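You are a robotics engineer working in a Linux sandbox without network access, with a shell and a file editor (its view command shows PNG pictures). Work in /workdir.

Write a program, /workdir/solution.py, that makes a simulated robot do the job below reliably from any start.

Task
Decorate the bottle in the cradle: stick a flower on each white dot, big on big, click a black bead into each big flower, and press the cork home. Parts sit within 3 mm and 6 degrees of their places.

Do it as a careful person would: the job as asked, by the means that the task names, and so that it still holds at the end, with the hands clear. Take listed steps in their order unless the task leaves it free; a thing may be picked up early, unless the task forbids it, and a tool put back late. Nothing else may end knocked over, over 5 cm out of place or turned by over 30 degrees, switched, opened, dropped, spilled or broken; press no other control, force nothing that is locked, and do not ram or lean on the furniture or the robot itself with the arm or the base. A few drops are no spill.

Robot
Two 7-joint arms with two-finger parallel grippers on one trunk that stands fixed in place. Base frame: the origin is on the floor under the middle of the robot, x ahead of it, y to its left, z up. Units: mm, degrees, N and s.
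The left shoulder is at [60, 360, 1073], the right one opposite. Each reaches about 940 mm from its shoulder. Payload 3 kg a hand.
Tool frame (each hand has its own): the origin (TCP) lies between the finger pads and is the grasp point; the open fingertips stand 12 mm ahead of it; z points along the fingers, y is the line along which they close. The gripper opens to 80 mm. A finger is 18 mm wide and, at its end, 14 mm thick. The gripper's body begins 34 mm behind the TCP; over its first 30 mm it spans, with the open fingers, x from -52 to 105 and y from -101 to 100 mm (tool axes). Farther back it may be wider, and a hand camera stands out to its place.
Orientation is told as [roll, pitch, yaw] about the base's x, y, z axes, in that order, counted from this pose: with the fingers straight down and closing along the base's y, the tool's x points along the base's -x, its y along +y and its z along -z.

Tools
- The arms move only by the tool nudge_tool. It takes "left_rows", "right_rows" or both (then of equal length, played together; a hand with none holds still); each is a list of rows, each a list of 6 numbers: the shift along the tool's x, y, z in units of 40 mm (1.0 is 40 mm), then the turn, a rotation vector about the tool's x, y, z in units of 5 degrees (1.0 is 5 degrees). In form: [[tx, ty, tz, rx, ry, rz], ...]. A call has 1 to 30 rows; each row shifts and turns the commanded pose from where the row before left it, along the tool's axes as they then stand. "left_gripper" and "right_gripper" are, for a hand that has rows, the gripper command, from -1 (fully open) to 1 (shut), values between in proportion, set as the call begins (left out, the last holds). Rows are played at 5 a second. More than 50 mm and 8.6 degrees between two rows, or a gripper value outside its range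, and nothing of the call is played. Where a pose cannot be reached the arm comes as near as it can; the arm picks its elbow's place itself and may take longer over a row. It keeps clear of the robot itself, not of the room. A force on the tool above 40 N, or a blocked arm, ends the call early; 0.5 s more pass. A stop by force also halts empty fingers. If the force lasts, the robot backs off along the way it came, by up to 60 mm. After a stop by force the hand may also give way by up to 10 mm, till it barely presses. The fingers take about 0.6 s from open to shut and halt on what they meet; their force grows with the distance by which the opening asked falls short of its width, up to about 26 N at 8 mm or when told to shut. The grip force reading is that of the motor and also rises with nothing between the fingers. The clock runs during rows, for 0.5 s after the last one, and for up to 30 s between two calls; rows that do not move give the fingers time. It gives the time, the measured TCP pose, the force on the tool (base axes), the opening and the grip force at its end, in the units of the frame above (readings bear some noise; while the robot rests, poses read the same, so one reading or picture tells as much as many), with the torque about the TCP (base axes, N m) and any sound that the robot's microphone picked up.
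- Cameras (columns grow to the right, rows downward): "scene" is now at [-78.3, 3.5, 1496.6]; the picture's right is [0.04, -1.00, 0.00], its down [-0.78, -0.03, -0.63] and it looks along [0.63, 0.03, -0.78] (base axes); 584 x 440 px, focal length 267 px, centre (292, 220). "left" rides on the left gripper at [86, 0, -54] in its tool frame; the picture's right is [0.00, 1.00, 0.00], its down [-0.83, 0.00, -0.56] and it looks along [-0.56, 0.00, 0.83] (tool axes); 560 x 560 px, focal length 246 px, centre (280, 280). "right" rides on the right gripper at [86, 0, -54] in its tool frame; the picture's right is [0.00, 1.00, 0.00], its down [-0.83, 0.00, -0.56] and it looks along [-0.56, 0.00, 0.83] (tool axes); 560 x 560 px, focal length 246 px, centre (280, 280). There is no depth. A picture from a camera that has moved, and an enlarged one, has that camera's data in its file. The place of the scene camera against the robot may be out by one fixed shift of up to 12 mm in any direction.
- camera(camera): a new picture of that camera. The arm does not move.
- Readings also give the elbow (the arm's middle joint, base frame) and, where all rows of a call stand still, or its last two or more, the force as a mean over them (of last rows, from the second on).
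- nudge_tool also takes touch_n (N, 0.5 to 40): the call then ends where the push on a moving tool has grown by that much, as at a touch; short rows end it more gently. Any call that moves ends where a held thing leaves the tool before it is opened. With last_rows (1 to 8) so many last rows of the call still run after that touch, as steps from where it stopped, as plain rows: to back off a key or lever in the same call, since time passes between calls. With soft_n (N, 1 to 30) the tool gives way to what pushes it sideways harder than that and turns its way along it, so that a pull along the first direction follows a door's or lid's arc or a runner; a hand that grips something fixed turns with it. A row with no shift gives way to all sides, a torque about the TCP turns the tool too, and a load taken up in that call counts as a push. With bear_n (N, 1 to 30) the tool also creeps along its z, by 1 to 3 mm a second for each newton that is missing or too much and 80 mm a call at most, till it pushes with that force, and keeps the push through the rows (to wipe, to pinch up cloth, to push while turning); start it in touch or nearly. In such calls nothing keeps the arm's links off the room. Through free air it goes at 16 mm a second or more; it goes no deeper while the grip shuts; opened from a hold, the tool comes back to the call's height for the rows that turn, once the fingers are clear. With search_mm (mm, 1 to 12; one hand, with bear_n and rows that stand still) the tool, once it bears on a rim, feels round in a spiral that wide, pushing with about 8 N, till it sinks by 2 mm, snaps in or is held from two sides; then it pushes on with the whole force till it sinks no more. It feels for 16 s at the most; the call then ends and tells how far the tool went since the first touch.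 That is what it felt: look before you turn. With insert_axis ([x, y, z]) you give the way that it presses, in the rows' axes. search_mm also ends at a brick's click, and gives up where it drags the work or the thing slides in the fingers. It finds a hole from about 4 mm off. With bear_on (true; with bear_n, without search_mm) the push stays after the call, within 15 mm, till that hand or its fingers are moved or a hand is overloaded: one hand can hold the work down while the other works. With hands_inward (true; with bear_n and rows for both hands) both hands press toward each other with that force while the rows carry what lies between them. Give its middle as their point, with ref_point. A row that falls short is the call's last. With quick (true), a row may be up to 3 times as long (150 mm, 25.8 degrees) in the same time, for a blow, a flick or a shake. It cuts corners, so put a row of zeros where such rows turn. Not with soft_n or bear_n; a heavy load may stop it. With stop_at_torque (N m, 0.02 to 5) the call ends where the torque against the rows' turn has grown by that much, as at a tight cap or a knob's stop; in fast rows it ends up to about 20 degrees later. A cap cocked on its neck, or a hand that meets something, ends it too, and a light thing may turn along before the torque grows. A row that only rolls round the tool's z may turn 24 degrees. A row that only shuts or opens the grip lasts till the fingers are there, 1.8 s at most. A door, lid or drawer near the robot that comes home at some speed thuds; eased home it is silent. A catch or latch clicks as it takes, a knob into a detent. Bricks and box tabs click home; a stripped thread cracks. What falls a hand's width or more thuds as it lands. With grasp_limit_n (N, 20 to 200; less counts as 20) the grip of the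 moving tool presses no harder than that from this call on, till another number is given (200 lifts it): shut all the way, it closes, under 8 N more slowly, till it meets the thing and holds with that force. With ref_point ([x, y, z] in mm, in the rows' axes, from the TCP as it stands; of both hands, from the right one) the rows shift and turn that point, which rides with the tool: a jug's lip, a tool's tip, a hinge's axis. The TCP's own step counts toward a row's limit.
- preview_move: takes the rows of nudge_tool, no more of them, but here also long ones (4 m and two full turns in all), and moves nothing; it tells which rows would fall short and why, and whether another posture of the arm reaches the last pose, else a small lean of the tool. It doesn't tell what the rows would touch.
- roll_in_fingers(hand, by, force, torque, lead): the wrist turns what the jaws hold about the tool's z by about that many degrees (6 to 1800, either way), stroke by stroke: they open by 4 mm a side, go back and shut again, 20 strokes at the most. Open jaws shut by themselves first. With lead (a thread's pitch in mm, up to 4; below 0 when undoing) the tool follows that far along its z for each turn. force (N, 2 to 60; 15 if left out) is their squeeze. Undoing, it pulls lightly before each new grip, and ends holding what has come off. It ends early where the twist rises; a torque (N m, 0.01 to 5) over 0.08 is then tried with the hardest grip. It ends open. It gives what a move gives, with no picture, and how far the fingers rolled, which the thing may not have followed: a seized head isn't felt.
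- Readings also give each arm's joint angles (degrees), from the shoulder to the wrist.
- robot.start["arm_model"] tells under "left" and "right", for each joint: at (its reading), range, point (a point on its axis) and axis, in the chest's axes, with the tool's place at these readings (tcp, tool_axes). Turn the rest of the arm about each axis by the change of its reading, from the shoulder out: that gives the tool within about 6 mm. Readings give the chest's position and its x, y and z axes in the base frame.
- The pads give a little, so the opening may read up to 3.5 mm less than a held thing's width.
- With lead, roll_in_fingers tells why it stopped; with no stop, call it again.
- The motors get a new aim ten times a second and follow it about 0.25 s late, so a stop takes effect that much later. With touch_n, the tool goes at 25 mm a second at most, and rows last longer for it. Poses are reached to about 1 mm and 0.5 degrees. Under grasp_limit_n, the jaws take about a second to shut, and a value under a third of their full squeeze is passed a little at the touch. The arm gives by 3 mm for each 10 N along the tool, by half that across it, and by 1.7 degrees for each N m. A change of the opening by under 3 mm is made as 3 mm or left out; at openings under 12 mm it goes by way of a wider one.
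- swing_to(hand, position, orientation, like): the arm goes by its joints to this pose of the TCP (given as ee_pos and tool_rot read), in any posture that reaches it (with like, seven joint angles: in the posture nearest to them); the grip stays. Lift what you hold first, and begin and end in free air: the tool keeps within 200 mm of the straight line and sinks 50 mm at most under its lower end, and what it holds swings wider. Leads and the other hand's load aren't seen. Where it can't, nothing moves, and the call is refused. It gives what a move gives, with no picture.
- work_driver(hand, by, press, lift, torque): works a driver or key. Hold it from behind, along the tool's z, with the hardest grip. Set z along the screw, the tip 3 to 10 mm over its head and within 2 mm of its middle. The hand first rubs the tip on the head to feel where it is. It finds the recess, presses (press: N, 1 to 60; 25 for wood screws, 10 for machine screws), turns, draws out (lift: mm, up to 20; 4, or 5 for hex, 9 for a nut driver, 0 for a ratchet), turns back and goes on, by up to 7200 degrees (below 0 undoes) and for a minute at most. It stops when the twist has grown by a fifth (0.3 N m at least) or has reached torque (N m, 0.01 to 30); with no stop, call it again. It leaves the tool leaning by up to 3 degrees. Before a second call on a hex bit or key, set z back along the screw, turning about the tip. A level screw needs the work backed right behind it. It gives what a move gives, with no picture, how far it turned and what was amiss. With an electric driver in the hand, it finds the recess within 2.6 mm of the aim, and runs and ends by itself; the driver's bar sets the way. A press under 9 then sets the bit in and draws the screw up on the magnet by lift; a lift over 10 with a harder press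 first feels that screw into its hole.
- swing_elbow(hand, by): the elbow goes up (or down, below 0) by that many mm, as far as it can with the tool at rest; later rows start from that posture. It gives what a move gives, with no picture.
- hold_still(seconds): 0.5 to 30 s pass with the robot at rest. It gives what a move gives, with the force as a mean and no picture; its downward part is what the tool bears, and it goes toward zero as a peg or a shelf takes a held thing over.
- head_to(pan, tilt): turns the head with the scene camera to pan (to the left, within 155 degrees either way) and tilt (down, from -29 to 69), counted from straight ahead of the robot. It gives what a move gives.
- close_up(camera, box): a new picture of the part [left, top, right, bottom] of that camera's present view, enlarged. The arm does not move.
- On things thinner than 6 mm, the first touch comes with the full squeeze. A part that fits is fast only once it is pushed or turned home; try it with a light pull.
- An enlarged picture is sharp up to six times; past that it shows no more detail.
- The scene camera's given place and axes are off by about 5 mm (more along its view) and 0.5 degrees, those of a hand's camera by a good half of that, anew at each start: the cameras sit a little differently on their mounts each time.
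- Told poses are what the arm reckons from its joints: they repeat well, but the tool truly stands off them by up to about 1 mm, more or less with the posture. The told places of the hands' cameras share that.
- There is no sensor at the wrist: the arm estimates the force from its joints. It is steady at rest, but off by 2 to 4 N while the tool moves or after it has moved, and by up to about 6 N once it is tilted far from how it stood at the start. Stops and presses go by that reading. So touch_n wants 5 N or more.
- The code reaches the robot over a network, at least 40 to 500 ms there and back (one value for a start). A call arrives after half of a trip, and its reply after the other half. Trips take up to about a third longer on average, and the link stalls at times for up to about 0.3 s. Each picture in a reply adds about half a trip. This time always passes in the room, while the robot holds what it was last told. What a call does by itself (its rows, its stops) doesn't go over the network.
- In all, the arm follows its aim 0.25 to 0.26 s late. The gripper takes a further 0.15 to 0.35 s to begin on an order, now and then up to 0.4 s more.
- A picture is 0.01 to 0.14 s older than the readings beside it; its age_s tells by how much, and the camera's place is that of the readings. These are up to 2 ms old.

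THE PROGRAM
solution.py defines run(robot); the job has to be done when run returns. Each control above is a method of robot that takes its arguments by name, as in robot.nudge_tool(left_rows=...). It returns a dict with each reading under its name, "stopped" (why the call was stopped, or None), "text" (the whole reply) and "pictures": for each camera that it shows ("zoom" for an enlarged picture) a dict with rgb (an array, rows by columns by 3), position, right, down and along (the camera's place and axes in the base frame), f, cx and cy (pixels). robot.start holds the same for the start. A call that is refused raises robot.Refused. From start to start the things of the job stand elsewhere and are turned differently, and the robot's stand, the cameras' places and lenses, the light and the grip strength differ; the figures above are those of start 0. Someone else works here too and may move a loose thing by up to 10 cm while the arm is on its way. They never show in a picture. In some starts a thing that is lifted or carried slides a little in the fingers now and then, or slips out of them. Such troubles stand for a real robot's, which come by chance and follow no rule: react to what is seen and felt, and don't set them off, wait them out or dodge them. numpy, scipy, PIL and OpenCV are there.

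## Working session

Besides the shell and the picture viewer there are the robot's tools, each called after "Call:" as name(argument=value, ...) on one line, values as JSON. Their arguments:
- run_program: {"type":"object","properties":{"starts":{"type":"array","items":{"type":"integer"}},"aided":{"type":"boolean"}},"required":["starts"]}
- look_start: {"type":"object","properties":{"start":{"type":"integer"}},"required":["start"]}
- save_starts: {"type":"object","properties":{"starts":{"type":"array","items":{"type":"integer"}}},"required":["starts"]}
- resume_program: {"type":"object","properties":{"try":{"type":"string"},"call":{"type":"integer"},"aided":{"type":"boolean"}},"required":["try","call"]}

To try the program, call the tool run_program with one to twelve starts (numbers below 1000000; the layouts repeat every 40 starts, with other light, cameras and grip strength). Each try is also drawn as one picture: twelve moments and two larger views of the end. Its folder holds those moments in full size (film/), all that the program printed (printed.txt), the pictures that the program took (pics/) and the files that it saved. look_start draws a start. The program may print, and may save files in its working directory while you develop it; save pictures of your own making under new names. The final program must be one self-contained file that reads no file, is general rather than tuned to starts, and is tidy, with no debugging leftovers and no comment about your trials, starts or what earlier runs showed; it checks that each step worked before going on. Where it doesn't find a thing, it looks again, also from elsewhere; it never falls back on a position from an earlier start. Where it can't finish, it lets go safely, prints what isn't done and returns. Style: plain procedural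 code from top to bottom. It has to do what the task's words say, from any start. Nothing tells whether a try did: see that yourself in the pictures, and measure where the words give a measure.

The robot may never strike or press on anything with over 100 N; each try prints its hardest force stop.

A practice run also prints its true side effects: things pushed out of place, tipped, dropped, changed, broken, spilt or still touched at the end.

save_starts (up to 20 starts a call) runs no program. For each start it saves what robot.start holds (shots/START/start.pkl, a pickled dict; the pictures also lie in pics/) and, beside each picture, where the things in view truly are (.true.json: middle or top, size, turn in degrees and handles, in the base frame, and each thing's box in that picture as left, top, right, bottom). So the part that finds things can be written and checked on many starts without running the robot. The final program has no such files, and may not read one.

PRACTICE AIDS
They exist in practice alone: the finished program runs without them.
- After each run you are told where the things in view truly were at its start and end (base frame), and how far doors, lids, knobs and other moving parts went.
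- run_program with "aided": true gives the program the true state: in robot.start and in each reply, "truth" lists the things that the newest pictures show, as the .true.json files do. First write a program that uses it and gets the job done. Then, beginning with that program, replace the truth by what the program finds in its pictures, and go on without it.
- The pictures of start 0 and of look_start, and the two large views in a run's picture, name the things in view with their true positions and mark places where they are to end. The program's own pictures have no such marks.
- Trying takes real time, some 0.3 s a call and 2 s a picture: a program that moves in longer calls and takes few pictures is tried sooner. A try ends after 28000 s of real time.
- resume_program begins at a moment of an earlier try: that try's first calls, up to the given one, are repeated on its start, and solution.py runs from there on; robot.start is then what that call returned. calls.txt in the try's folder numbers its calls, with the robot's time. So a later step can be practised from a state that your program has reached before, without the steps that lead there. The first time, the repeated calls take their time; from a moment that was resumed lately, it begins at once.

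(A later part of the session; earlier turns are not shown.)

Call:
run_program(starts=[0,3,4,24], aided=true)

```text
start 0: the program ran to its end; ended at 1200 s after 684 calls; force stops 0; side effects: none; picture: runs/021_start0/film.png
truly, at the start (base frame, mm): big resin flower middle [434.0, 65.0, 773.0], turned -110.0 degrees; big resin flower middle [834.0, -210.0, 764.0], turned -100.0 degrees; big resin flower middle [586.0, -82.0, 773.0], turned 13.0 degrees; small resin flower middle [520.0, 219.0, 773.0], turned -60.0 degrees; small resin flower middle [628.0, -184.0, 773.0], turned 162.0 degrees; small resin flower middle [747.0, -103.0, 775.0], turned 62.0 degrees; centre bead middle [475.0, 232.0, 775.0], turned -119.0 degrees; centre bead middle [486.0, -60.0, 775.0], turned 107.0 degrees; bottle cork middle [408.0, 234.0, 785.0], turned -134.0 degrees; fan vanes middle [715.0, 474.0, 959.0], turned to 0.0 degrees (shut 0.0, open 180.0); stem-painted bottle middle [560.0, 76.0, 791.0], turned 45.0 degrees; test card middle [537.0, 340.0, 760.0], turned -40.0 degrees; flower project board middle [559.0, 36.0, 776.0], turned -45.0 degrees; banding wheel plate middle [785.0, 304.0, 809.0], turned to -0.0 degrees (shut 0.0, open 180.0); money plant middle [860.0, 74.0, 842.0], turned -45.0 degrees; banding wheel middle [785.0, 304.0, 777.0], turned -45.0 degrees
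truly, at the end (base frame, mm): big resin flower middle [580.0, 88.0, 818.0], turned -138.0 degrees; big resin flower middle [537.0, 66.0, 818.0], turned -90.0 degrees; big resin flower middle [581.0, 44.0, 817.0], turned 36.0 degrees; small resin flower middle [614.0, 58.0, 817.0], turned -72.0 degrees; small resin flower middle [591.0, 8.0, 817.0], turned 91.0 degrees; small resin flower middle [626.0, 21.0, 817.0], turned -43.0 degrees; centre bead middle [537.0, 66.0, 825.0], turned -77.0 degrees; centre bead middle [580.0, 88.0, 825.0], turned 76.0 degrees; centre bead middle [581.0, 44.0, 825.0], turned -147.0 degrees; bottle cork middle [489.0, 146.0, 791.0], turned -135.0 degrees; rubber stamp middle [396.0, 679.0, 856.0], turned -35.0 degrees; ink pad lid middle [313.0, 766.0, 835.0], turned to -0.0 degrees (shut 0.0, open 150.0); ink pad middle [314.0, 767.0, 826.0], turned -45.0 degrees; fan vanes middle [715.0, 474.0, 959.0], turned to 0.0 degrees (shut 0.0, open 180.0); test card middle [537.0, 340.0, 760.0], turned -40.0 degrees
truly, parts that move: fan vanes turns from 0 (shut) to 180 (open) degrees: 0 at the start, 0 to 0 on the way, 0 at the end; banding wheel plate turns from 0 (shut) to 180 (open) degrees: -0 at the start, -0 to -0 on the way, -0 at the end; ink pad lid turns from 0 (shut) to 150 (open) degrees: -0 at the start, -0 to -0 on the way, -0 at the end; fan speed dial turns from 0 (shut) to 120 (open) degrees: 0 at the start, 0 to 0 on the way, 0 at the end
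7 err [ 0.7 -1.   0.2] tt 90 c [0.2 0.1 2. ] d [0.1 0.  0.2] dang 0.1
   in False [-6.9  0.1  0.6] [ 0.9 -0.1  0.6]
   TRUE cork [-10.8   0.1  -0.6] tilt 90 yaw -132.0
     push 0.0 [476.9 159.2 793.2] [0.8 0.1 0.7] False
     push 3.3 [479.  156.7 793.1] [0.8 0.6 0.5] False
     push 6.4 [481.4 154.6 793.2] [0.1 0.  0.1] False
     push 7.4 [482.2 154.  793. ] [-3.2  4.9  1. ] False
     push 8.8 [483.  152.9 793.2] [-5.   8.   3.8] False
     push 10.4 [484.4 152.  793.4] [-7.9  9.7  5. ] False
     push 12.2 [485.8 150.8 793. ] [-11.8  13.    6.8] False
     push 14.7 [487.5 149.  793.1] [-12.8  14.3   4.9] False
     push 16.2 [488.6 148.  792.9] [-15.6  16.8   6.4] False
   SOUND heard: snap snap
     push 18.0 [489.8 146.6 793.1] [-16.5  17.8   4.2] True
     push 0.0 [490.6 145.8 793.1] [-18.6  19.6   4.8] True
     push 0.0 [490.6 145.8 793.1] [-10.1  10.7   1.2] True
     push -0.6 [490.1 146.1 793.3] [-4.3  6.  -0.8] True
     push -1.2 [489.7 146.6 793.4] [-4.1  5.3 -0.8] True
     push -2.3 [488.8 147.2 793.8] [-2.9  3.7 -1.7] True
   TRUE cork [6.2 0.  0.4] tilt 90 yaw -134.0
   TRUE bottle [111.5   0.5   0.4] tilt 90 yaw 45.0
   SOUND heard: pop pop
  check p129 [ 6.6 -0.6  0. ] yaw -0.0 misfit 0.80
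   TRUE bottle [0.6 0.3 0.4] tilt 90 yaw 45.0
   seat p129 big [38 -9 26] tilt 1 m 0.86 err [-0.2 -1.1  0. ] tt 0 off [-0.7 -0.4  4.4]
   seat p129 big [ 7 22 26] tilt 0 m 0.89 err [ 0.3 -1.1 -1.1] tt 0 off [-0.  -0.8  4.3]
   seat p129 big [ -9 -24  26] tilt 1 m 0.83 err [ 0.1 -0.6 -1. ] tt 0 off [-1.4 -1.5  4.4]
   seat p129 small [52 25 26] tilt 1 m 0.72 err [ 0.8 -0.7  0. ] tt 0 off [-1.8 -1.7  4.4]
   seat p129 small [ 71 -27  26] tilt 1 m 0.54 err [ 0.6 -1.4 -0. ] tt 0 off [-2.5 -0.8  4.4]
   seat p129 small [86  7 26] tilt 0 m 0.61 err [ 0.5 -0.6  0. ] tt 0 off [ 0.4 -0.1  4.4]
   seat p129 bead [ 7 22 36] tilt 1 m 0.89 err [ 0.3 -0.9 -0.6] tt 0 off [-0.1 -0.7  4.8]
   seat p129 bead [38 -9 36] tilt 1 m 0.78 err [-0.3 -1.3 -0.6] tt 0 off [-0.6 -0.5  4.8]
   seat p129 bead [ -9 -24  36] tilt 0 m 0.75 err [-0.1 -0.7 -0.6] tt 0 off [-1.5 -1.6  4.8]
   seat p129 cork [-107   -1    0] tilt 90 m 0.69 err [ 0.6 -0.6 -0.5] tt 90 off [-10.9  -0.3  -0. ]
HOME 1111111111 tries [1, 1, 1, 1, 3, 1, 1, 1, 1, 1] ['small:the small flower does not sit well in the fingers']
FINAL bi 1.3 z27 t0, bi 2.6 z27 t0, bi 1.4 z26 t0, sm 3.3 z26 t0, sm 3.7 z26 t0, sm 0.9 z26 t0, be 2.6 z34 t0, be 1.3 z34 t0, be 1.4 z34 t0, cork [-106.8   -0.7    0. ] t90 y180
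real 1227

start 3: the program ran to its end; ended at 679 s after 503 calls; force stops 0; side effects: none; picture: runs/021_start3/film.png
truly, at the start (base frame, mm): big resin flower middle [627.0, -200.0, 773.0], turned 169.0 degrees; big resin flower middle [763.0, -122.0, 773.0], turned 127.0 degrees; big resin flower middle [800.0, -155.0, 775.0], turned -22.0 degrees; small resin flower middle [590.0, -178.0, 764.0], turned 106.0 degrees; small resin flower middle [604.0, -138.0, 773.0], turned -61.0 degrees; small resin flower middle [718.0, -252.0, 773.0], turned 176.0 degrees; centre bead middle [600.0, 116.0, 775.0], turned -83.0 degrees; centre bead middle [472.0, 85.0, 775.0], turned -130.0 degrees; centre bead middle [460.0, 141.0, 775.0], turned 122.0 degrees; bottle cork middle [515.0, 128.0, 785.0], turned -134.0 degrees; flower project board middle [665.0, -70.0, 776.0], turned -45.0 degrees; test card middle [643.0, 234.0, 760.0], turned -40.0 degrees; stem-painted bottle middle [666.0, -30.0, 791.0], turned 45.0 degrees; fan vanes middle [821.0, 368.0, 959.0], turned to 0.0 degrees (shut 0.0, open 180.0)
truly, at the end (base frame, mm): big resin flower middle [646.0, -38.0, 817.0], turned 169.0 degrees; big resin flower middle [689.0, -61.0, 817.0], turned 135.0 degrees; big resin flower middle [688.0, -17.0, 817.0], turned 30.0 degrees; small resin flower middle [698.0, -98.0, 817.0], turned 115.0 degrees; small resin flower middle [723.0, -49.0, 817.0], turned -72.0 degrees; small resin flower middle [734.0, -83.0, 817.0], turned -174.0 degrees; centre bead middle [688.0, -17.0, 825.0], turned -92.0 degrees; centre bead middle [689.0, -61.0, 825.0], turned -115.0 degrees; centre bead middle [646.0, -38.0, 825.0], turned -138.0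 degrees; bottle cork middle [598.0, 41.0, 791.0], turned -135.0 degrees; rubber stamp middle [502.0, 573.0, 856.0], turned -35.0 degrees
truly, parts that move: fan vanes turns from 0 (shut) to 180 (open) degrees: 0 at the start, 0 to 0 on the way, 0 at the end; ink pad lid turns from 0 (shut) to 150 (open) degrees: -0 at the start, -0 to -0 on the way, -0 at the end; banding wheel plate turns from 0 (shut) to 180 (open) degrees: -0 at the start, -0 to -0 on the way, -0 at the end; fan speed dial turns from 0 (shut) to 120 (open) degrees: 0 at the start, 0 to 0 on the way, 0 at the end
t 90
  plan left [510 133 787   0   0 -45] op 37 cost 2.0 c [0. 0. 2.]
  hover p98 cork [-226    7   -6] tilt 90 m 0.82 err [0.3 0.2 0. ] tt 90
   at grip [ 0.3 -0.1 -0.1 -0.3  0.3 -0. ]
  held p99 cork [-142    1    7] tilt 91 m 0.76 err [-0.2  0.1  0.6] tt 90 c [ 0.2 -0.2  1.8] d [-0.1 -0.2 -0.1] dang 0.4
   brace [ 760. -123.  790.   -0.   15.  -45.]
  held p101 cork [-143    1    7] tilt 91 m 0.79 err [-0.1 -0.6  0.4] tt 90 c [ 0.2 -0.2  1.8] d [ 0. -0.  0.] dang 0.0
   in False [-6.5 -0.4  0.5] [-2.9  0.4 -0.7]
   TRUE cork [-8.4  0.1  0.2] tilt 90 yaw -131.0
     push 0.0 [583.3  53.3 793.2] [ 0.5 -0.6 -1.9] False
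     push 2.9 [585.6  51.5 792.9] [ 0.4 -0.1 -2.3] False
     push 5.4 [587.2  49.6 793.2] [-1.4  1.7 -3.1] False
     push 6.2 [588.3  49.5 792.7] [-3.7  6.2 -2. ] False
     push 9.2 [590.7  47.7 792.5] [-5.   8.5  0. ] False
     push 10.7 [592.3  47.2 792.6] [-9.  10.3  2. ] False
   SOUND heard: snap snap
     push 13.7 [594.2  44.9 793.1] [-12.2  11.4   2.2] True
     push 0.0 [595.7  44.  792.9] [-14.3  13.1   2.1] True
     push -0.1 [595.4  43.8 792.9] [-2.6  4.5 -1.2] True
   TRUE cork [7.1 1.4 0.2] tilt 90 yaw -135.0
   TRUE bottle [111.1   1.5   0.2] tilt 90 yaw 45.0
  check p104 [5.4 2.2 0. ] yaw -0.1 misfit 0.44
   TRUE bottle [1.2 0.1 0.2] tilt 90 yaw 45.0
   seat p104 big [38 -6 26] tilt 1 m 0.75 err [-0.3 -0.2  0.1] tt 0 off [0.2 0.7 4.3]
   seat p104 big [ 7 24 26] tilt 0 m 0.86 err [-0.9 -0.7  0.1] tt 0 off [ 0.4 -0.8  4.3]
   seat p104 big [ -8 -21  26] tilt 1 m 0.67 err [-0.7 -0.7  0.1] tt 0 off [-0.3 -0.4  4.3]
   seat p104 small [54 26 26] tilt 0 m 0.65 err [-0.5 -0.2  0.3] tt 0 off [ 0.8 -2.   4.4]
   seat p104 small [ 71 -26  26] tilt 1 m 0.42 err [ 0.1 -0.5  0.2] tt 0 off [-1.4 -1.1  4.4]
   seat p104 small [86 10 26] tilt 1 m 0.59 err [-0.2 -0.4  0.2] tt 0 off [0.7 1.1 4.4]
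   seat p104 bead [ 7 24 36] tilt 1 m 0.85 err [-0.9 -0.7 -0.5] tt 0 off [ 0.3 -0.7  4.7]
   seat p104 bead [38 -6 36] tilt 1 m 0.69 err [-0.2 -0.4 -0.5] tt 0 off [0.4 0.7 4.7]
   seat p104 bead [ -9 -21  36] tilt 0 m 0.71 err [-1.  -0.8 -0.5] tt 0 off [-0.4 -0.6  4.7]
   seat p104 cork [-105    2    0] tilt 90 m 0.76 err [ 0.1 -1.2 -0.2] tt 90 off [-8.1 -0.4 -0. ]
HOME 1111111111 tries [1, 1, 1, 1, 1, 1, 2, 1, 1, 1] ['bead:the bead is no longer where it was']
FINAL bi 0.6 z26 t0, bi 0.3 z26 t0, bi 0.7 z26 t0, sm 2.9 z26 t0, sm 2.7 z26 t0, sm 0.1 z26 t0, be 0.7 z34 t0, be 0.3 z34 t0, be 0.6 z34 t0, cork [-104.7   -0.     0. ] t90 y180
real 744

start 4: the program ran to its end; ended at 692 s after 494 calls; force stops 0; side effects: none; picture: runs/021_start4/film.png
truly, at the start (base frame, mm): big resin flower middle [718.0, -107.0, 774.0], turned -85.0 degrees; big resin flower middle [900.0, -261.0, 764.0], turned -56.0 degrees; big resin flower middle [702.0, -224.0, 774.0], turned 49.0 degrees; small resin flower middle [583.0, -81.0, 773.0], turned -54.0 degrees; small resin flower middle [805.0, -63.0, 773.0], turned -108.0 degrees; small resin flower middle [617.0, -225.0, 764.0], turned 79.0 degrees; centre bead middle [509.0, 214.0, 775.0], turned 24.0 degrees; centre bead middle [652.0, -256.0, 766.0], turned 79.0 degrees; bottle cork middle [479.0, 163.0, 785.0], turned -135.0 degrees; stem-painted bottle middle [631.0, 5.0, 791.0], turned 45.0 degrees; test card middle [608.0, 269.0, 760.0], turned -40.0 degrees; flower project board middle [629.0, -35.0, 776.0], turned -45.0 degrees; fan vanes middle [786.0, 403.0, 959.0], turned to 0.0 degrees (shut 0.0, open 180.0); banding wheel plate middle [856.0, 233.0, 809.0], turned to -0.0 degrees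 (shut 0.0, open 180.0); money plant middle [931.0, 3.0, 842.0], turned -45.0 degrees; banding wheel middle [856.0, 233.0, 777.0], turned -45.0 degrees
truly, at the end (base frame, mm): big resin flower middle [652.0, -26.0, 817.0], turned -77.0 degrees; big resin flower middle [608.0, -3.0, 818.0], turned -66.0 degrees; big resin flower middle [649.0, 19.0, 817.0], turned 68.0 degrees; small resin flower middle [684.0, -14.0, 817.0], turned -48.0 degrees; small resin flower middle [663.0, -64.0, 817.0], turned -51.0 degrees; small resin flower middle [697.0, -47.0, 818.0], turned -60.0 degrees; centre bead middle [608.0, -3.0, 825.0], turned -131.0 degrees; centre bead middle [649.0, 19.0, 825.0], turned 59.0 degrees; centre bead middle [652.0, -26.0, 825.0], turned -122.0 degrees; bottle cork middle [560.0, 74.0, 791.0], turned -134.0 degrees; rubber stamp middle [467.0, 608.0, 856.0], turned -35.0 degrees; ink pad lid middle [384.0, 695.0, 835.0], turned to -0.0 degrees (shut 0.0, open 150.0); ink pad middle [385.0, 696.0, 826.0], turned -45.0 degrees
truly, parts that move: fan vanes turns from 0 (shut) to 180 (open) degrees: 0 at the start, 0 to 0 on the way, 0 at the end; banding wheel plate turns from 0 (shut) to 180 (open) degrees: -0 at the start, -0 to -0 on the way, -0 at the end; ink pad lid turns from 0 (shut) to 150 (open) degrees: -0 at the start, -0 to -0 on the way, -0 at the end; fan speed dial turns from 0 (shut) to 120 (open) degrees: 0 at the start, 0 to 0 on the way, 0 at the end
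0. 2.]
  hover p92 cork [-227    6   -6] tilt 90 m 0.87 err [-0.3 -0.1 -0.2] tt 90
   at grip [ 0.1 -0.3  0.2  0.   0.2  0. ]
  held p93 cork [-143    2    7] tilt 90 m 0.77 err [-0.3 -0.   0.3] tt 90 c [0.3 0.1 2.2] d [0.  0.1 0. ] dang 0.4
   brace [726. -90. 787.  -0.  30. -45.]
  held p95 cork [-143    1    7] tilt 90 m 0.76 err [-0.6  0.7  0.5] tt 90 c [0.3 0.1 2.1] d [-0.1  0.  -0.1] dang 0.0
   in False [-7.  -0.9 -0.3] [ 0.2  1.1 -0.9]
   TRUE cork [-8.6 -1.6  0.2] tilt 90 yaw -134.0
     push 0.0 [546.6  89.1 792.6] [ 0.   1.1 -0.4] False
     push 3.5 [549.3  86.9 792.5] [-0.5 -0.5  0.5] False
     push 6.0 [551.1  85.1 792.7] [-0.5  1.6 -0.5] False
     push 6.9 [551.9  84.7 792.7] [-7.4  7.4  1.7] False
     push 9.2 [553.9  83.4 792.6] [-8.4  9.1  3.1] False
     push 10.3 [554.9  82.8 792.5] [-10.5  11.3   4.6] False
     push 12.7 [556.6  81.2 792.5] [-12.2  14.    4.1] False
   SOUND heard: snap snap
     push 14.8 [558.3  79.9 793. ] [-15.   15.1   6.5] True
     push 0.0 [559.7  78.4 793.1] [-15.8  17.1   5.2] True
     push -0.0 [559.7  78.4 793.2] [-7.6  9.7 -0.1] True
     push -0.8 [558.5  78.3 793.5] [-2.   4.9 -1.1] True
   TRUE cork [ 6.9 -0.2  0.2] tilt 90 yaw -135.0
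   TRUE bottle [110.9   0.3   0.2] tilt 90 yaw 45.0
  check p98 [ 4.5 -0.1  0. ] yaw 0.8 misfit 0.43
   TRUE bottle [0.5 0.2 0.2] tilt 90 yaw 46.0
   seat p98 big [38 -7 26] tilt 1 m 0.68 err [ 0.  -0.4  0.1] tt 0 off [1.1 0.5 4.3]
   seat p98 big [ 4 22 26] tilt 1 m 0.79 err [-0.5 -0.3  0. ] tt 0 off [-0.9 -0.5  4.2]
   seat p98 big [-10 -23  26] tilt 1 m 0.65 err [-0.4 -0.8 -1. ] tt 0 off [-0.6 -0.4  4.2]
   seat p98 small [52 24 26] tilt 1 m 0.64 err [-0.3 -0.3  0.2] tt 0 off [ 0.6 -3.7  4.4]
   seat p98 small [ 73 -26  26] tilt 1 m 0.39 err [ 0.1 -0.5  0.2] tt 0 off [ 0.9 -1.2  4.4]
   seat p98 small [85  9 26] tilt 0 m 0.47 err [-0.  -0.7 -0.8] tt 0 off [1.1 0.8 4.4]
   seat p98 bead [ 3 22 36] tilt 0 m 0.85 err [-0.6 -0.2 -0.5] tt 0 off [-1.  -0.5  4.7]
   seat p98 bead [38 -7 36] tilt 1 m 0.65 err [ 0.  -0.6 -0.5] tt 0 off [1.2 0.3 4.7]
   seat p98 bead [-10 -23  36] tilt 0 m 0.71 err [-0.6 -0.9 -0.6] tt 0 off [-0.7 -0.6  4.6]
   seat p98 cork [-106   -2    0] tilt 90 m 0.64 err [-0.3 -0.3 -0.2] tt 90 off [-8.2 -0.  -0. ]
HOME 1111111111 tries [1, 1, 1, 1, 1, 1, 1, 1, 1, 1] []
FINAL bi 0.6 z26 t0, bi 0.9 z27 t0, bi 1.0 z26 t0, sm 4.1 z26 t0, sm 1.6 z26 t0, sm 0.3 z27 t0, be 0.9 z34 t0, be 1.0 z34 t0, be 0.6 z34 t0, cork [-103.2    0.4    0. ] t90 y180
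real 738

start 24: the program ran to its end; ended at 867 s after 667 calls; force stops 0; side effects: none; picture: runs/021_start24/film.png
truly, at the start (base frame, mm): big resin flower middle [633.0, -155.0, 764.0], turned -21.0 degrees; big resin flower middle [583.0, 41.0, 774.0], turned -173.0 degrees; big resin flower middle [759.0, -91.0, 773.0], turned 60.0 degrees; small resin flower middle [587.0, 136.0, 773.0], turned -96.0 degrees; small resin flower middle [695.0, 75.0, 773.0], turned -150.0 degrees; small resin flower middle [712.0, -203.0, 764.0], turned 95.0 degrees; centre bead middle [562.0, 222.0, 775.0], turned -149.0 degrees; centre bead middle [710.0, 387.0, 775.0], turned -125.0 degrees; centre bead middle [543.0, 230.0, 768.0], turned 129.0 degrees; bottle cork middle [704.0, 426.0, 785.0], turned -180.0 degrees; stem-painted bottle middle [700.0, 207.0, 791.0], turned 0.0 degrees; flower project board middle [670.0, 180.0, 776.0], turned -90.0 degrees; test card middle [870.0, 410.0, 760.0], turned -85.0 degrees
truly, at the end (base frame, mm): big resin flower middle [678.0, 217.0, 817.0], turned -42.0 degrees; big resin flower middle [692.0, 171.0, 817.0], turned -173.0 degrees; big resin flower middle [722.0, 203.0, 818.0], turned 85.0 degrees; small resin flower middle [675.0, 137.0, 817.0], turned -65.0 degrees; small resin flower middle [725.0, 157.0, 817.0], turned -113.0 degrees; small resin flower middle [709.0, 123.0, 818.0], turned 109.0 degrees; centre bead middle [722.0, 203.0, 825.0], turned 93.0 degrees; centre bead middle [678.0, 217.0, 825.0], turned -139.0 degrees; centre bead middle [692.0, 171.0, 825.0], turned -135.0 degrees; bottle cork middle [699.0, 306.0, 791.0], turned -179.0 degrees
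truly, parts that move: banding wheel plate turns from 0 (shut) to 180 (open) degrees: -0 at the start, -0 to -0 on the way, -0 at the end; fan vanes turns from 0 (shut) to 180 (open) degrees: 0 at the start, 0 to 0 on the way, 0 at the end; fan speed dial turns from 0 (shut) to 120 (open) degrees: 0 at the start, 0 to 0 on the way, 0 at the end
.77 err [ 0.9 -0.1  1.1] tt 90 c [0.1 0.3 1.7] d [-0.1  0.3 -0.2] dang 0.2
   brace [701.  73. 787.  -0. -30.  90.]
  held p104 cork [-144   -1    6] tilt 90 m 0.78 err [0.9 0.8 1.2] tt 90 c [0.1 0.3 1.7] d [0. 0. 0.] dang 0.1
   in False [-7.2 -0.5  0.3] [1.7 0.9 0.7]
   TRUE cork [-8.5 -1.4 -0.8] tilt 90 yaw -174.0
     push 0.0 [698.4 327.4 792.8] [-0.1  0.2  0.1] False
     push 3.5 [698.  323.9 793.3] [ 0.2 -0.5  0.8] False
     push 5.8 [698.5 321.6 793.4] [ 0.5 -0.5  1.3] False
     push 6.2 [698.3 321.2 793.4] [1.1 5.1 1.6] False
     push 8.6 [698.4 318.8 793.2] [0.2 6.  2. ] False
     push 9.9 [698.9 317.5 793.2] [0.1 8.8 1.6] False
     push 11.7 [699.3 315.7 793.5] [ 0.4 12.5  1.2] False
     push 13.4 [699.6 314.  793.6] [ 1.6 14.8  0.5] False
   SOUND heard: snap snap
     push 15.2 [700.1 312.2 793.6] [ 1.1 17.1  2.4] True
     push 0.0 [699.7 310.8 793.5] [-0.2 20.   2.8] True
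     push 0.0 [699.8 310.8 793.8] [ 0.2 12.9  0.6] True
     push -0.2 [698.6 311.  793.5] [0.8 7.2 0.2] True
     push -0.2 [698.7 311.  793.5] [0.4 5.3 0.3] True
   TRUE cork [ 7.5 -0.5  0.2] tilt 90 yaw -179.0
   TRUE bottle [1.125e+02 1.000e-01 2.000e-01] tilt 90 yaw 1.0
  check p107 [4.7 0.1 0. ] yaw 0.8 misfit 0.60
   TRUE bottle [ 1.1 -0.1  0.2] tilt 90 yaw 1.0
   seat p107 big [37 -8 26] tilt 2 m 0.73 err [ 0.5 -0.6  0.1] tt 0 off [-1.1  0.1  4.3]
   seat p107 big [ 5 22 26] tilt 1 m 0.82 err [ 0.4 -0.1 -0.9] tt 0 off [-1.  -0.6  4.3]
   seat p107 big [ -9 -22  26] tilt 1 m 0.75 err [-0.4 -0.7  0.1] tt 0 off [-1.  -0.4  4.3]
   seat p107 small [51 25 26] tilt 1 m 0.66 err [0.4 0.  0.2] tt 0 off [-1.9 -2.2  4.4]
   seat p107 small [ 72 -25  26] tilt 1 m 0.42 err [ 0.1 -1.   0.2] tt 0 off [-1.5  0.1  4.4]
   seat p107 small [85  9 26] tilt 1 m 0.51 err [ 0.5 -0.2 -0.8] tt 0 off [-0.5  0.4  4.4]
   seat p107 bead [ 5 23 36] tilt 1 m 0.84 err [ 0.6 -0.2 -0.5] tt 0 off [-0.9 -0.5  4.8]
   seat p107 bead [38 -8 36] tilt 1 m 0.71 err [ 0.3 -0.9 -0.5] tt 0 off [-0.9 -0.1  4.7]
   seat p107 bead [ -9 -23  36] tilt 0 m 0.78 err [-0.6 -0.6 -0.5] tt 0 off [-1.1 -0.6  4.7]
   seat p107 cork [-107   -1    0] tilt 90 m 0.77 err [-0.7  0.3 -0.2] tt 90 off [-8.7 -0.  -0. ]
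HOME 1111111111 tries [1, 1, 1, 1, 1, 2, 1, 1, 1, 1] ['small:the right hand cannot bring the small flower to its place']
FINAL bi 1.1 z26 t0, bi 1.4 z26 t0, bi 1.3 z27 t0, sm 2.1 z26 t0, sm 3.3 z26 t0, sm 0.8 z27 t0, be 1.3 z34 t0, be 1.1 z34 t0, be 1.4 z34 t0, cork [-104.     0.8    0. ] t90 y180
real 942
```

```bash
cd /workdir; for s in 4 24; do awk '/SEAT small/{f=1} /SEAT bead/{f=0} f' runs/021_start$s/printed.txt | grep -v "hover\|at grip\|  fit\|TRUE\|^    x" | awk '/ seat /{if($0!~/small/)next} 1' | cut -c1-135 | head -42; done
```

```text
SEAT small [47. 27. 22.] try 0 t 246
  plan right [583 -81 782   0   0  36] op 23 cost 2.0 c [0.  0.5 8.7]
  held p44 small [49 50 49] tilt 0 m 0.84 err [ 0.3 -0.1  0.3] tt 1 c [-0.4  0.3  8.3] d [-0.2  0.3 -0.3] dang 0.2
   dot [ 0.3 -0.6  0. ] 5.7 1.0
  contact p46 small [48 29 26] tilt 0 m 0.72 err [ 0.8  1.  -0.9] tt 0 off [0.6 1.1 0.2 0.1 0.1 0.1] miss [ 1.3  1.5 -0. ]
  contact p47 small [48 27 27] tilt 0 m 0.69 err [ 0.1  0.2 -0.9] tt 0 off [ 1.  -0.1  0.2 -0.2 -0.3 -0. ] miss [ 0.6 -0.3 -0. ]
  released p48 small [47 27 26] tilt 0 m 0.85 err [0.  0.5 0.1] tt 0 miss [-0.5  0.  -0. ]
   press pose [682.7  -7.9 834.6  -0.   -0.   43.1]
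     push 0.0 [682.5  -7.7 834.2] [ 0.1  0.1 -0.2] False
     push 0.1 [682.9  -7.5 834.1] [-0.8 -0.4  5.2] False
     push 0.1 [682.9  -7.4 834.1] [-1.  -1.5 10.2] False
     push 0.2 [683.   -7.4 834. ] [-2.6 -1.  15.4] False
     push 0.0 [683.5  -6.9 834.2] [-3.4 -1.5 19. ] False
   pressed -0.6 False
  check p49 [0.1 1.6 0. ] yaw -0.3 misfit 0.39
   seat p49 small [48 26 26] tilt 0 m 0.72 err [-0.4  0.2  0.1] tt 0 off [ 0.8 -2.3  4.5]
SEAT small [ 67. -25.  22.] try 0 t 306
  plan right [807 -61 783   0 -10  27] op 23 cost 3.8 c [ 3.9 -0.3  9.6]
  held p53 small [52 -8 50] tilt 0 m 0.65 err [ 0.1  0.7 -0.8] tt 0 c [2.9 0.  9.2] d [-0.7  0.  -1. ] dang 0.3
   dot [ 0.6 -1.1  0. ] 6.3 1.0
  contact p55 small [ 68 -25  27] tilt 0 m 0.81 err [-0.1  0.5  0.1] tt 0 off [ 0.2  0.   0.3  0.  -0.3 -0.1] miss [ 0.1  0.4 -0. ]
  released p56 small [ 68 -25  26] tilt 0 m 0.86 err [-0.1  0.6  0.1] tt 0 miss [ 0.1  0.6 -0. ]
   press pose [660.3 -58.3 834.6  -0.    0.   83.6]
     push 0.0 [661.1 -58.6 834. ] [ 1.9 -1.1  0.2] False
     push -0.4 [660.5 -58.4 834.4] [ 1.  -0.7  5.3] False
     push -0.2 [661.1 -58.1 834.2] [ 0.1 -1.1 10.4] False
     push -0.2 [661.1 -58.1 834.2] [-0.3 -2.4 16. ] False
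     push -0.1 [661.2 -58.  834.1] [-1.  -2.7 17.9] False
     push -0.1 [661.4 -57.9 834.1] [-1.5 -3.3 20. ] False
   pressed -0.5 False
  check p57 [0.3 1.8 0. ] yaw -0.2 misfit 0.44
   seat p57 small [48 26 26] tilt 0 m 0.74 err [-0.1  0.4  0.1] tt 0 off [ 0.8 -2.3  4.5]
   seat p57 small [ 68 -25  26] tilt 0 m 0.57 err [ 0.  -0.3  0.1] tt 0 off [ 1.4 -0.8  4.5]
SEAT small [79.  9. 22.] try 0 t 373
  stage right [ 616 -226  775    0  -30   61] op 23 cost 12.3 c [ 4.5 -0.5  9.9]
  plan left [ 478  100  782    0    0 -112] op 23 cost 2.2 c [-0.   0.5  8.6]
  held p64 small [ 87 -11  50] tilt 2 m 0.83 err [-0.5  0.1 -0.6] tt 0 c [0.5 0.  8.5] d [0.1 0.  0.1] dang 1.6
   dot [0.3 0.  0. ] 6.1 1.0
  contact p66 small [80 10 26] tilt 0 m 0.72 err [ 0.   0.2 -0.7] tt 1 off [ 0.4 -0.2 -0.1 -0.1  0.2  0.1] miss [ 0.6  0.3 -0. ]
  released p67 small [80  9 26] tilt 0 m 0.74 err [-0.4 -0.3  0.2] tt 0 miss [ 0.2 -0.3 -0. ]
   press pose [ 693.3  -44.3  834.7    0.     0.  -115.8]
     push 0.0 [692.8 -44.5 834.1] [-0.2 -0.7  0.8] False
SEAT small [48. 28. 22.] try 0 t 300
  plan left [696  75 782   0   0 -95] op 23 cost 2.2 c [ 0.  -0.5  8.6]
  held p45 small [69 40 49] tilt 1 m 0.86 err [ 0.4 -0.8 -0.4] tt 1 c [-0.6  0.2  8.7] d [-0.3  0.2 -0.4] dang 0.4
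   dot [-0.2  0.6  0. ] 5.9 1.0
  contact p47 small [48 29 27] tilt 0 m 0.79 err [ 1.  -1.1 -0.7] tt 0 off [ 0.2  0.2  0.5  0.  -0.1 -0.1] miss [ 0.5 -0.2 -0. ]
  released p48 small [48 28 26] tilt 0 m 0.79 err [ 0.6 -1.1  0.3] tt 0 miss [ 0.1 -0.2 -0. ]
   press pose [728.8 159.3 834.8  -0.   -0.  -55. ]
     push 0.0 [728.9 159.1 834.9] [ 0.  -0.1  1.5] False
     push 0.1 [729.4 158.9 834.8] [-0.9  0.3  6.6] False
     push 0.1 [729.4 158.9 834.8] [-1.5  1.1 11.5] False
     push 0.3 [729.8 158.8 834.6] [-3.   0.3 16.8] False
     push 0.3 [729.8 158.7 834.6] [-1.6  0.5 18. ] False
   pressed -0.8 False
  check p49 [0.2 1.9 0. ] yaw -0.0 misfit 0.45
   seat p49 small [47 28 26] tilt 0 m 0.64 err [ 1.  -0.3  0.3] tt 0 off [-1.4 -0.9  4.5]
SEAT small [ 68. -24.  22.] try 0 t 364
  plan left [ 588  135  782    0    0 -186] op 23 cost 1.9 c [-0.  -0.5  8.6]
  held p53 small [ 77 -45  50] tilt 0 m 0.89 err [-0.3 -0.5 -0.3] tt 0 c [-0.1  0.2  7.9] d [-0.3  0.2 -0.5] dang 0.2
   dot [0.1 1.3 0. ] 5.8 1.0
  contact p55 small [ 68 -25  27] tilt 0 m 0.75 err [-0.7 -0.2 -0.7] tt 0 off [-0.2 -0.2  0.4  0.1 -0.1  0.2] miss [-0.8 -0.7 -0. ]
  released p56 small [ 68 -25  26] tilt 0 m 0.83 err [-0.5 -0.9  0.3] tt 0 miss [-0.5 -0.4 -0. ]
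   press pose [ 675.4  138.8  834.8    0.    -0.  -153.4]
     push 0.0 [676.  138.5 834.7] [ 0.7 -0.5  0.6] False
     push 0.1 [675.8 138.1 834.6] [1.  0.2 5.9] False
     push 0.1 [676.  138.1 834.6] [ 0.7 -0.3 11.3] False
     push 0.2 [676.1 138.1 834.5] [-2.2  0.9 17.6] False
     push 0.2 [676.2 138.1 834.5] [-2.7  1.3 19.7] False
   pressed -0.7 False
  check p57 [0.1 2.3 0. ] yaw 0.2 misfit 0.46
   seat p57 small [47 28 26] tilt 0 m 0.62 err [ 0.2 -0.1  0.2] tt 0 off [-1.4 -1.2  4.5]
   seat p57 small [ 68 -24  26] tilt 0 m 0.43 err [ 0.1 -0.1  0.2] tt 0 off [-0.7 -0.4  4.5]
SEAT small [81. 10. 22.] try 0 t 424
  plan right [ 715 -202  774    0  -10    5] op 23 cost 3.1 c [ 3.8 -0.5  9.2]
small flower: the right hand cannot bring the small flower to its place
  check p61 [2.  1.7 0. ] yaw -0.1 misfit 1.06
   seat p61 small [48 28 26] tilt 0 m 0.62 err [ 0.4  0.4 -0.4] tt 0 off [-2.2 -0.7  4.5]
   seat p61 small [ 69 -25  26] tilt 0 m 0.79 err [-0.   0.3 -0.4] tt 0 off [-1.5 -0.3  4.5]
SEAT small [83.  9. 22.] try 1 t 494
  plan left [623 -71 783   0   0   0] op 23 cost 2.4 c [ 0.  -0.5  8.7]
  held p66 small [76 31 48] tilt 1 m 0.86 err [ 1.3  0.4 -0.3] tt 0 c [0.  0.1 9.1] d [-0.1  0.1 -0.2] dang 1.3
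   dot [0.8 3.3 0. ] 6.1 1.0
  contact p68 small [80 11 26] tilt 0 m 0.71 err [ 1.7  0.5 -0.7] tt 1 off [ 0.7 -0.8  0.2  0.  -0.1 -0.1] miss [ 0.9 -0.8 -0. ]
```

```bash
cd /workdir; ls; wc -l src/* dev/*; cat mk.sh; ls runs | tail -20
```

```text
__pycache__
dev
lib.py
mk.sh
mont.py
pics
pk.py
runs
shots
solution.py
src
src_v1
start0
sv.py
t1.py
t10.py
t11.py
t12.py
t13.py
t14.py
t15.py
t16.py
t17.py
t18.py
t2.py
t3.py
t4.py
t5.py
t6.py
t7.py
t8.py
t9.py
tab.py
   63 src/a_head.py
  346 src/b_motion.py
  127 src/c_vision.py
   79 src/d_shapes.py
  154 src/e_bottle.py
  124 src/f_parts.py
  207 src/g_find.py
  178 src/h_plan.py
  204 src/i_act.py
  234 src/j_job.py
   36 dev/base.py
   31 dev/ex1.py
   17 dev/ex10.py
   18 dev/ex2.py
   22 dev/ex3.py
   31 dev/ex4.py
   37 dev/ex5.py
   16 dev/ex6.py
   56 dev/ex7.py
    9 dev/ex8.py
    9 dev/ex9.py
   11 dev/full.py
    8 dev/h5.py
   44 dev/tools.py
 2061 total
#!/bin/bash
cd /workdir; cat src/[a-j]_*.py dev/tools.py dev/$1.py > solution.py; python3 -m pyflakes solution.py 2>/dev/null; python3 -m py_compile solution.py
011_start0
012_start0
013_start31
013_start4
014_start13
014_start15
014_start24
014_start31
015_start0
016_start0
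017_start0
018_start0
019_start0
019_start3
020_start0
020_start3
021_start0
021_start24
021_start3
021_start4
```

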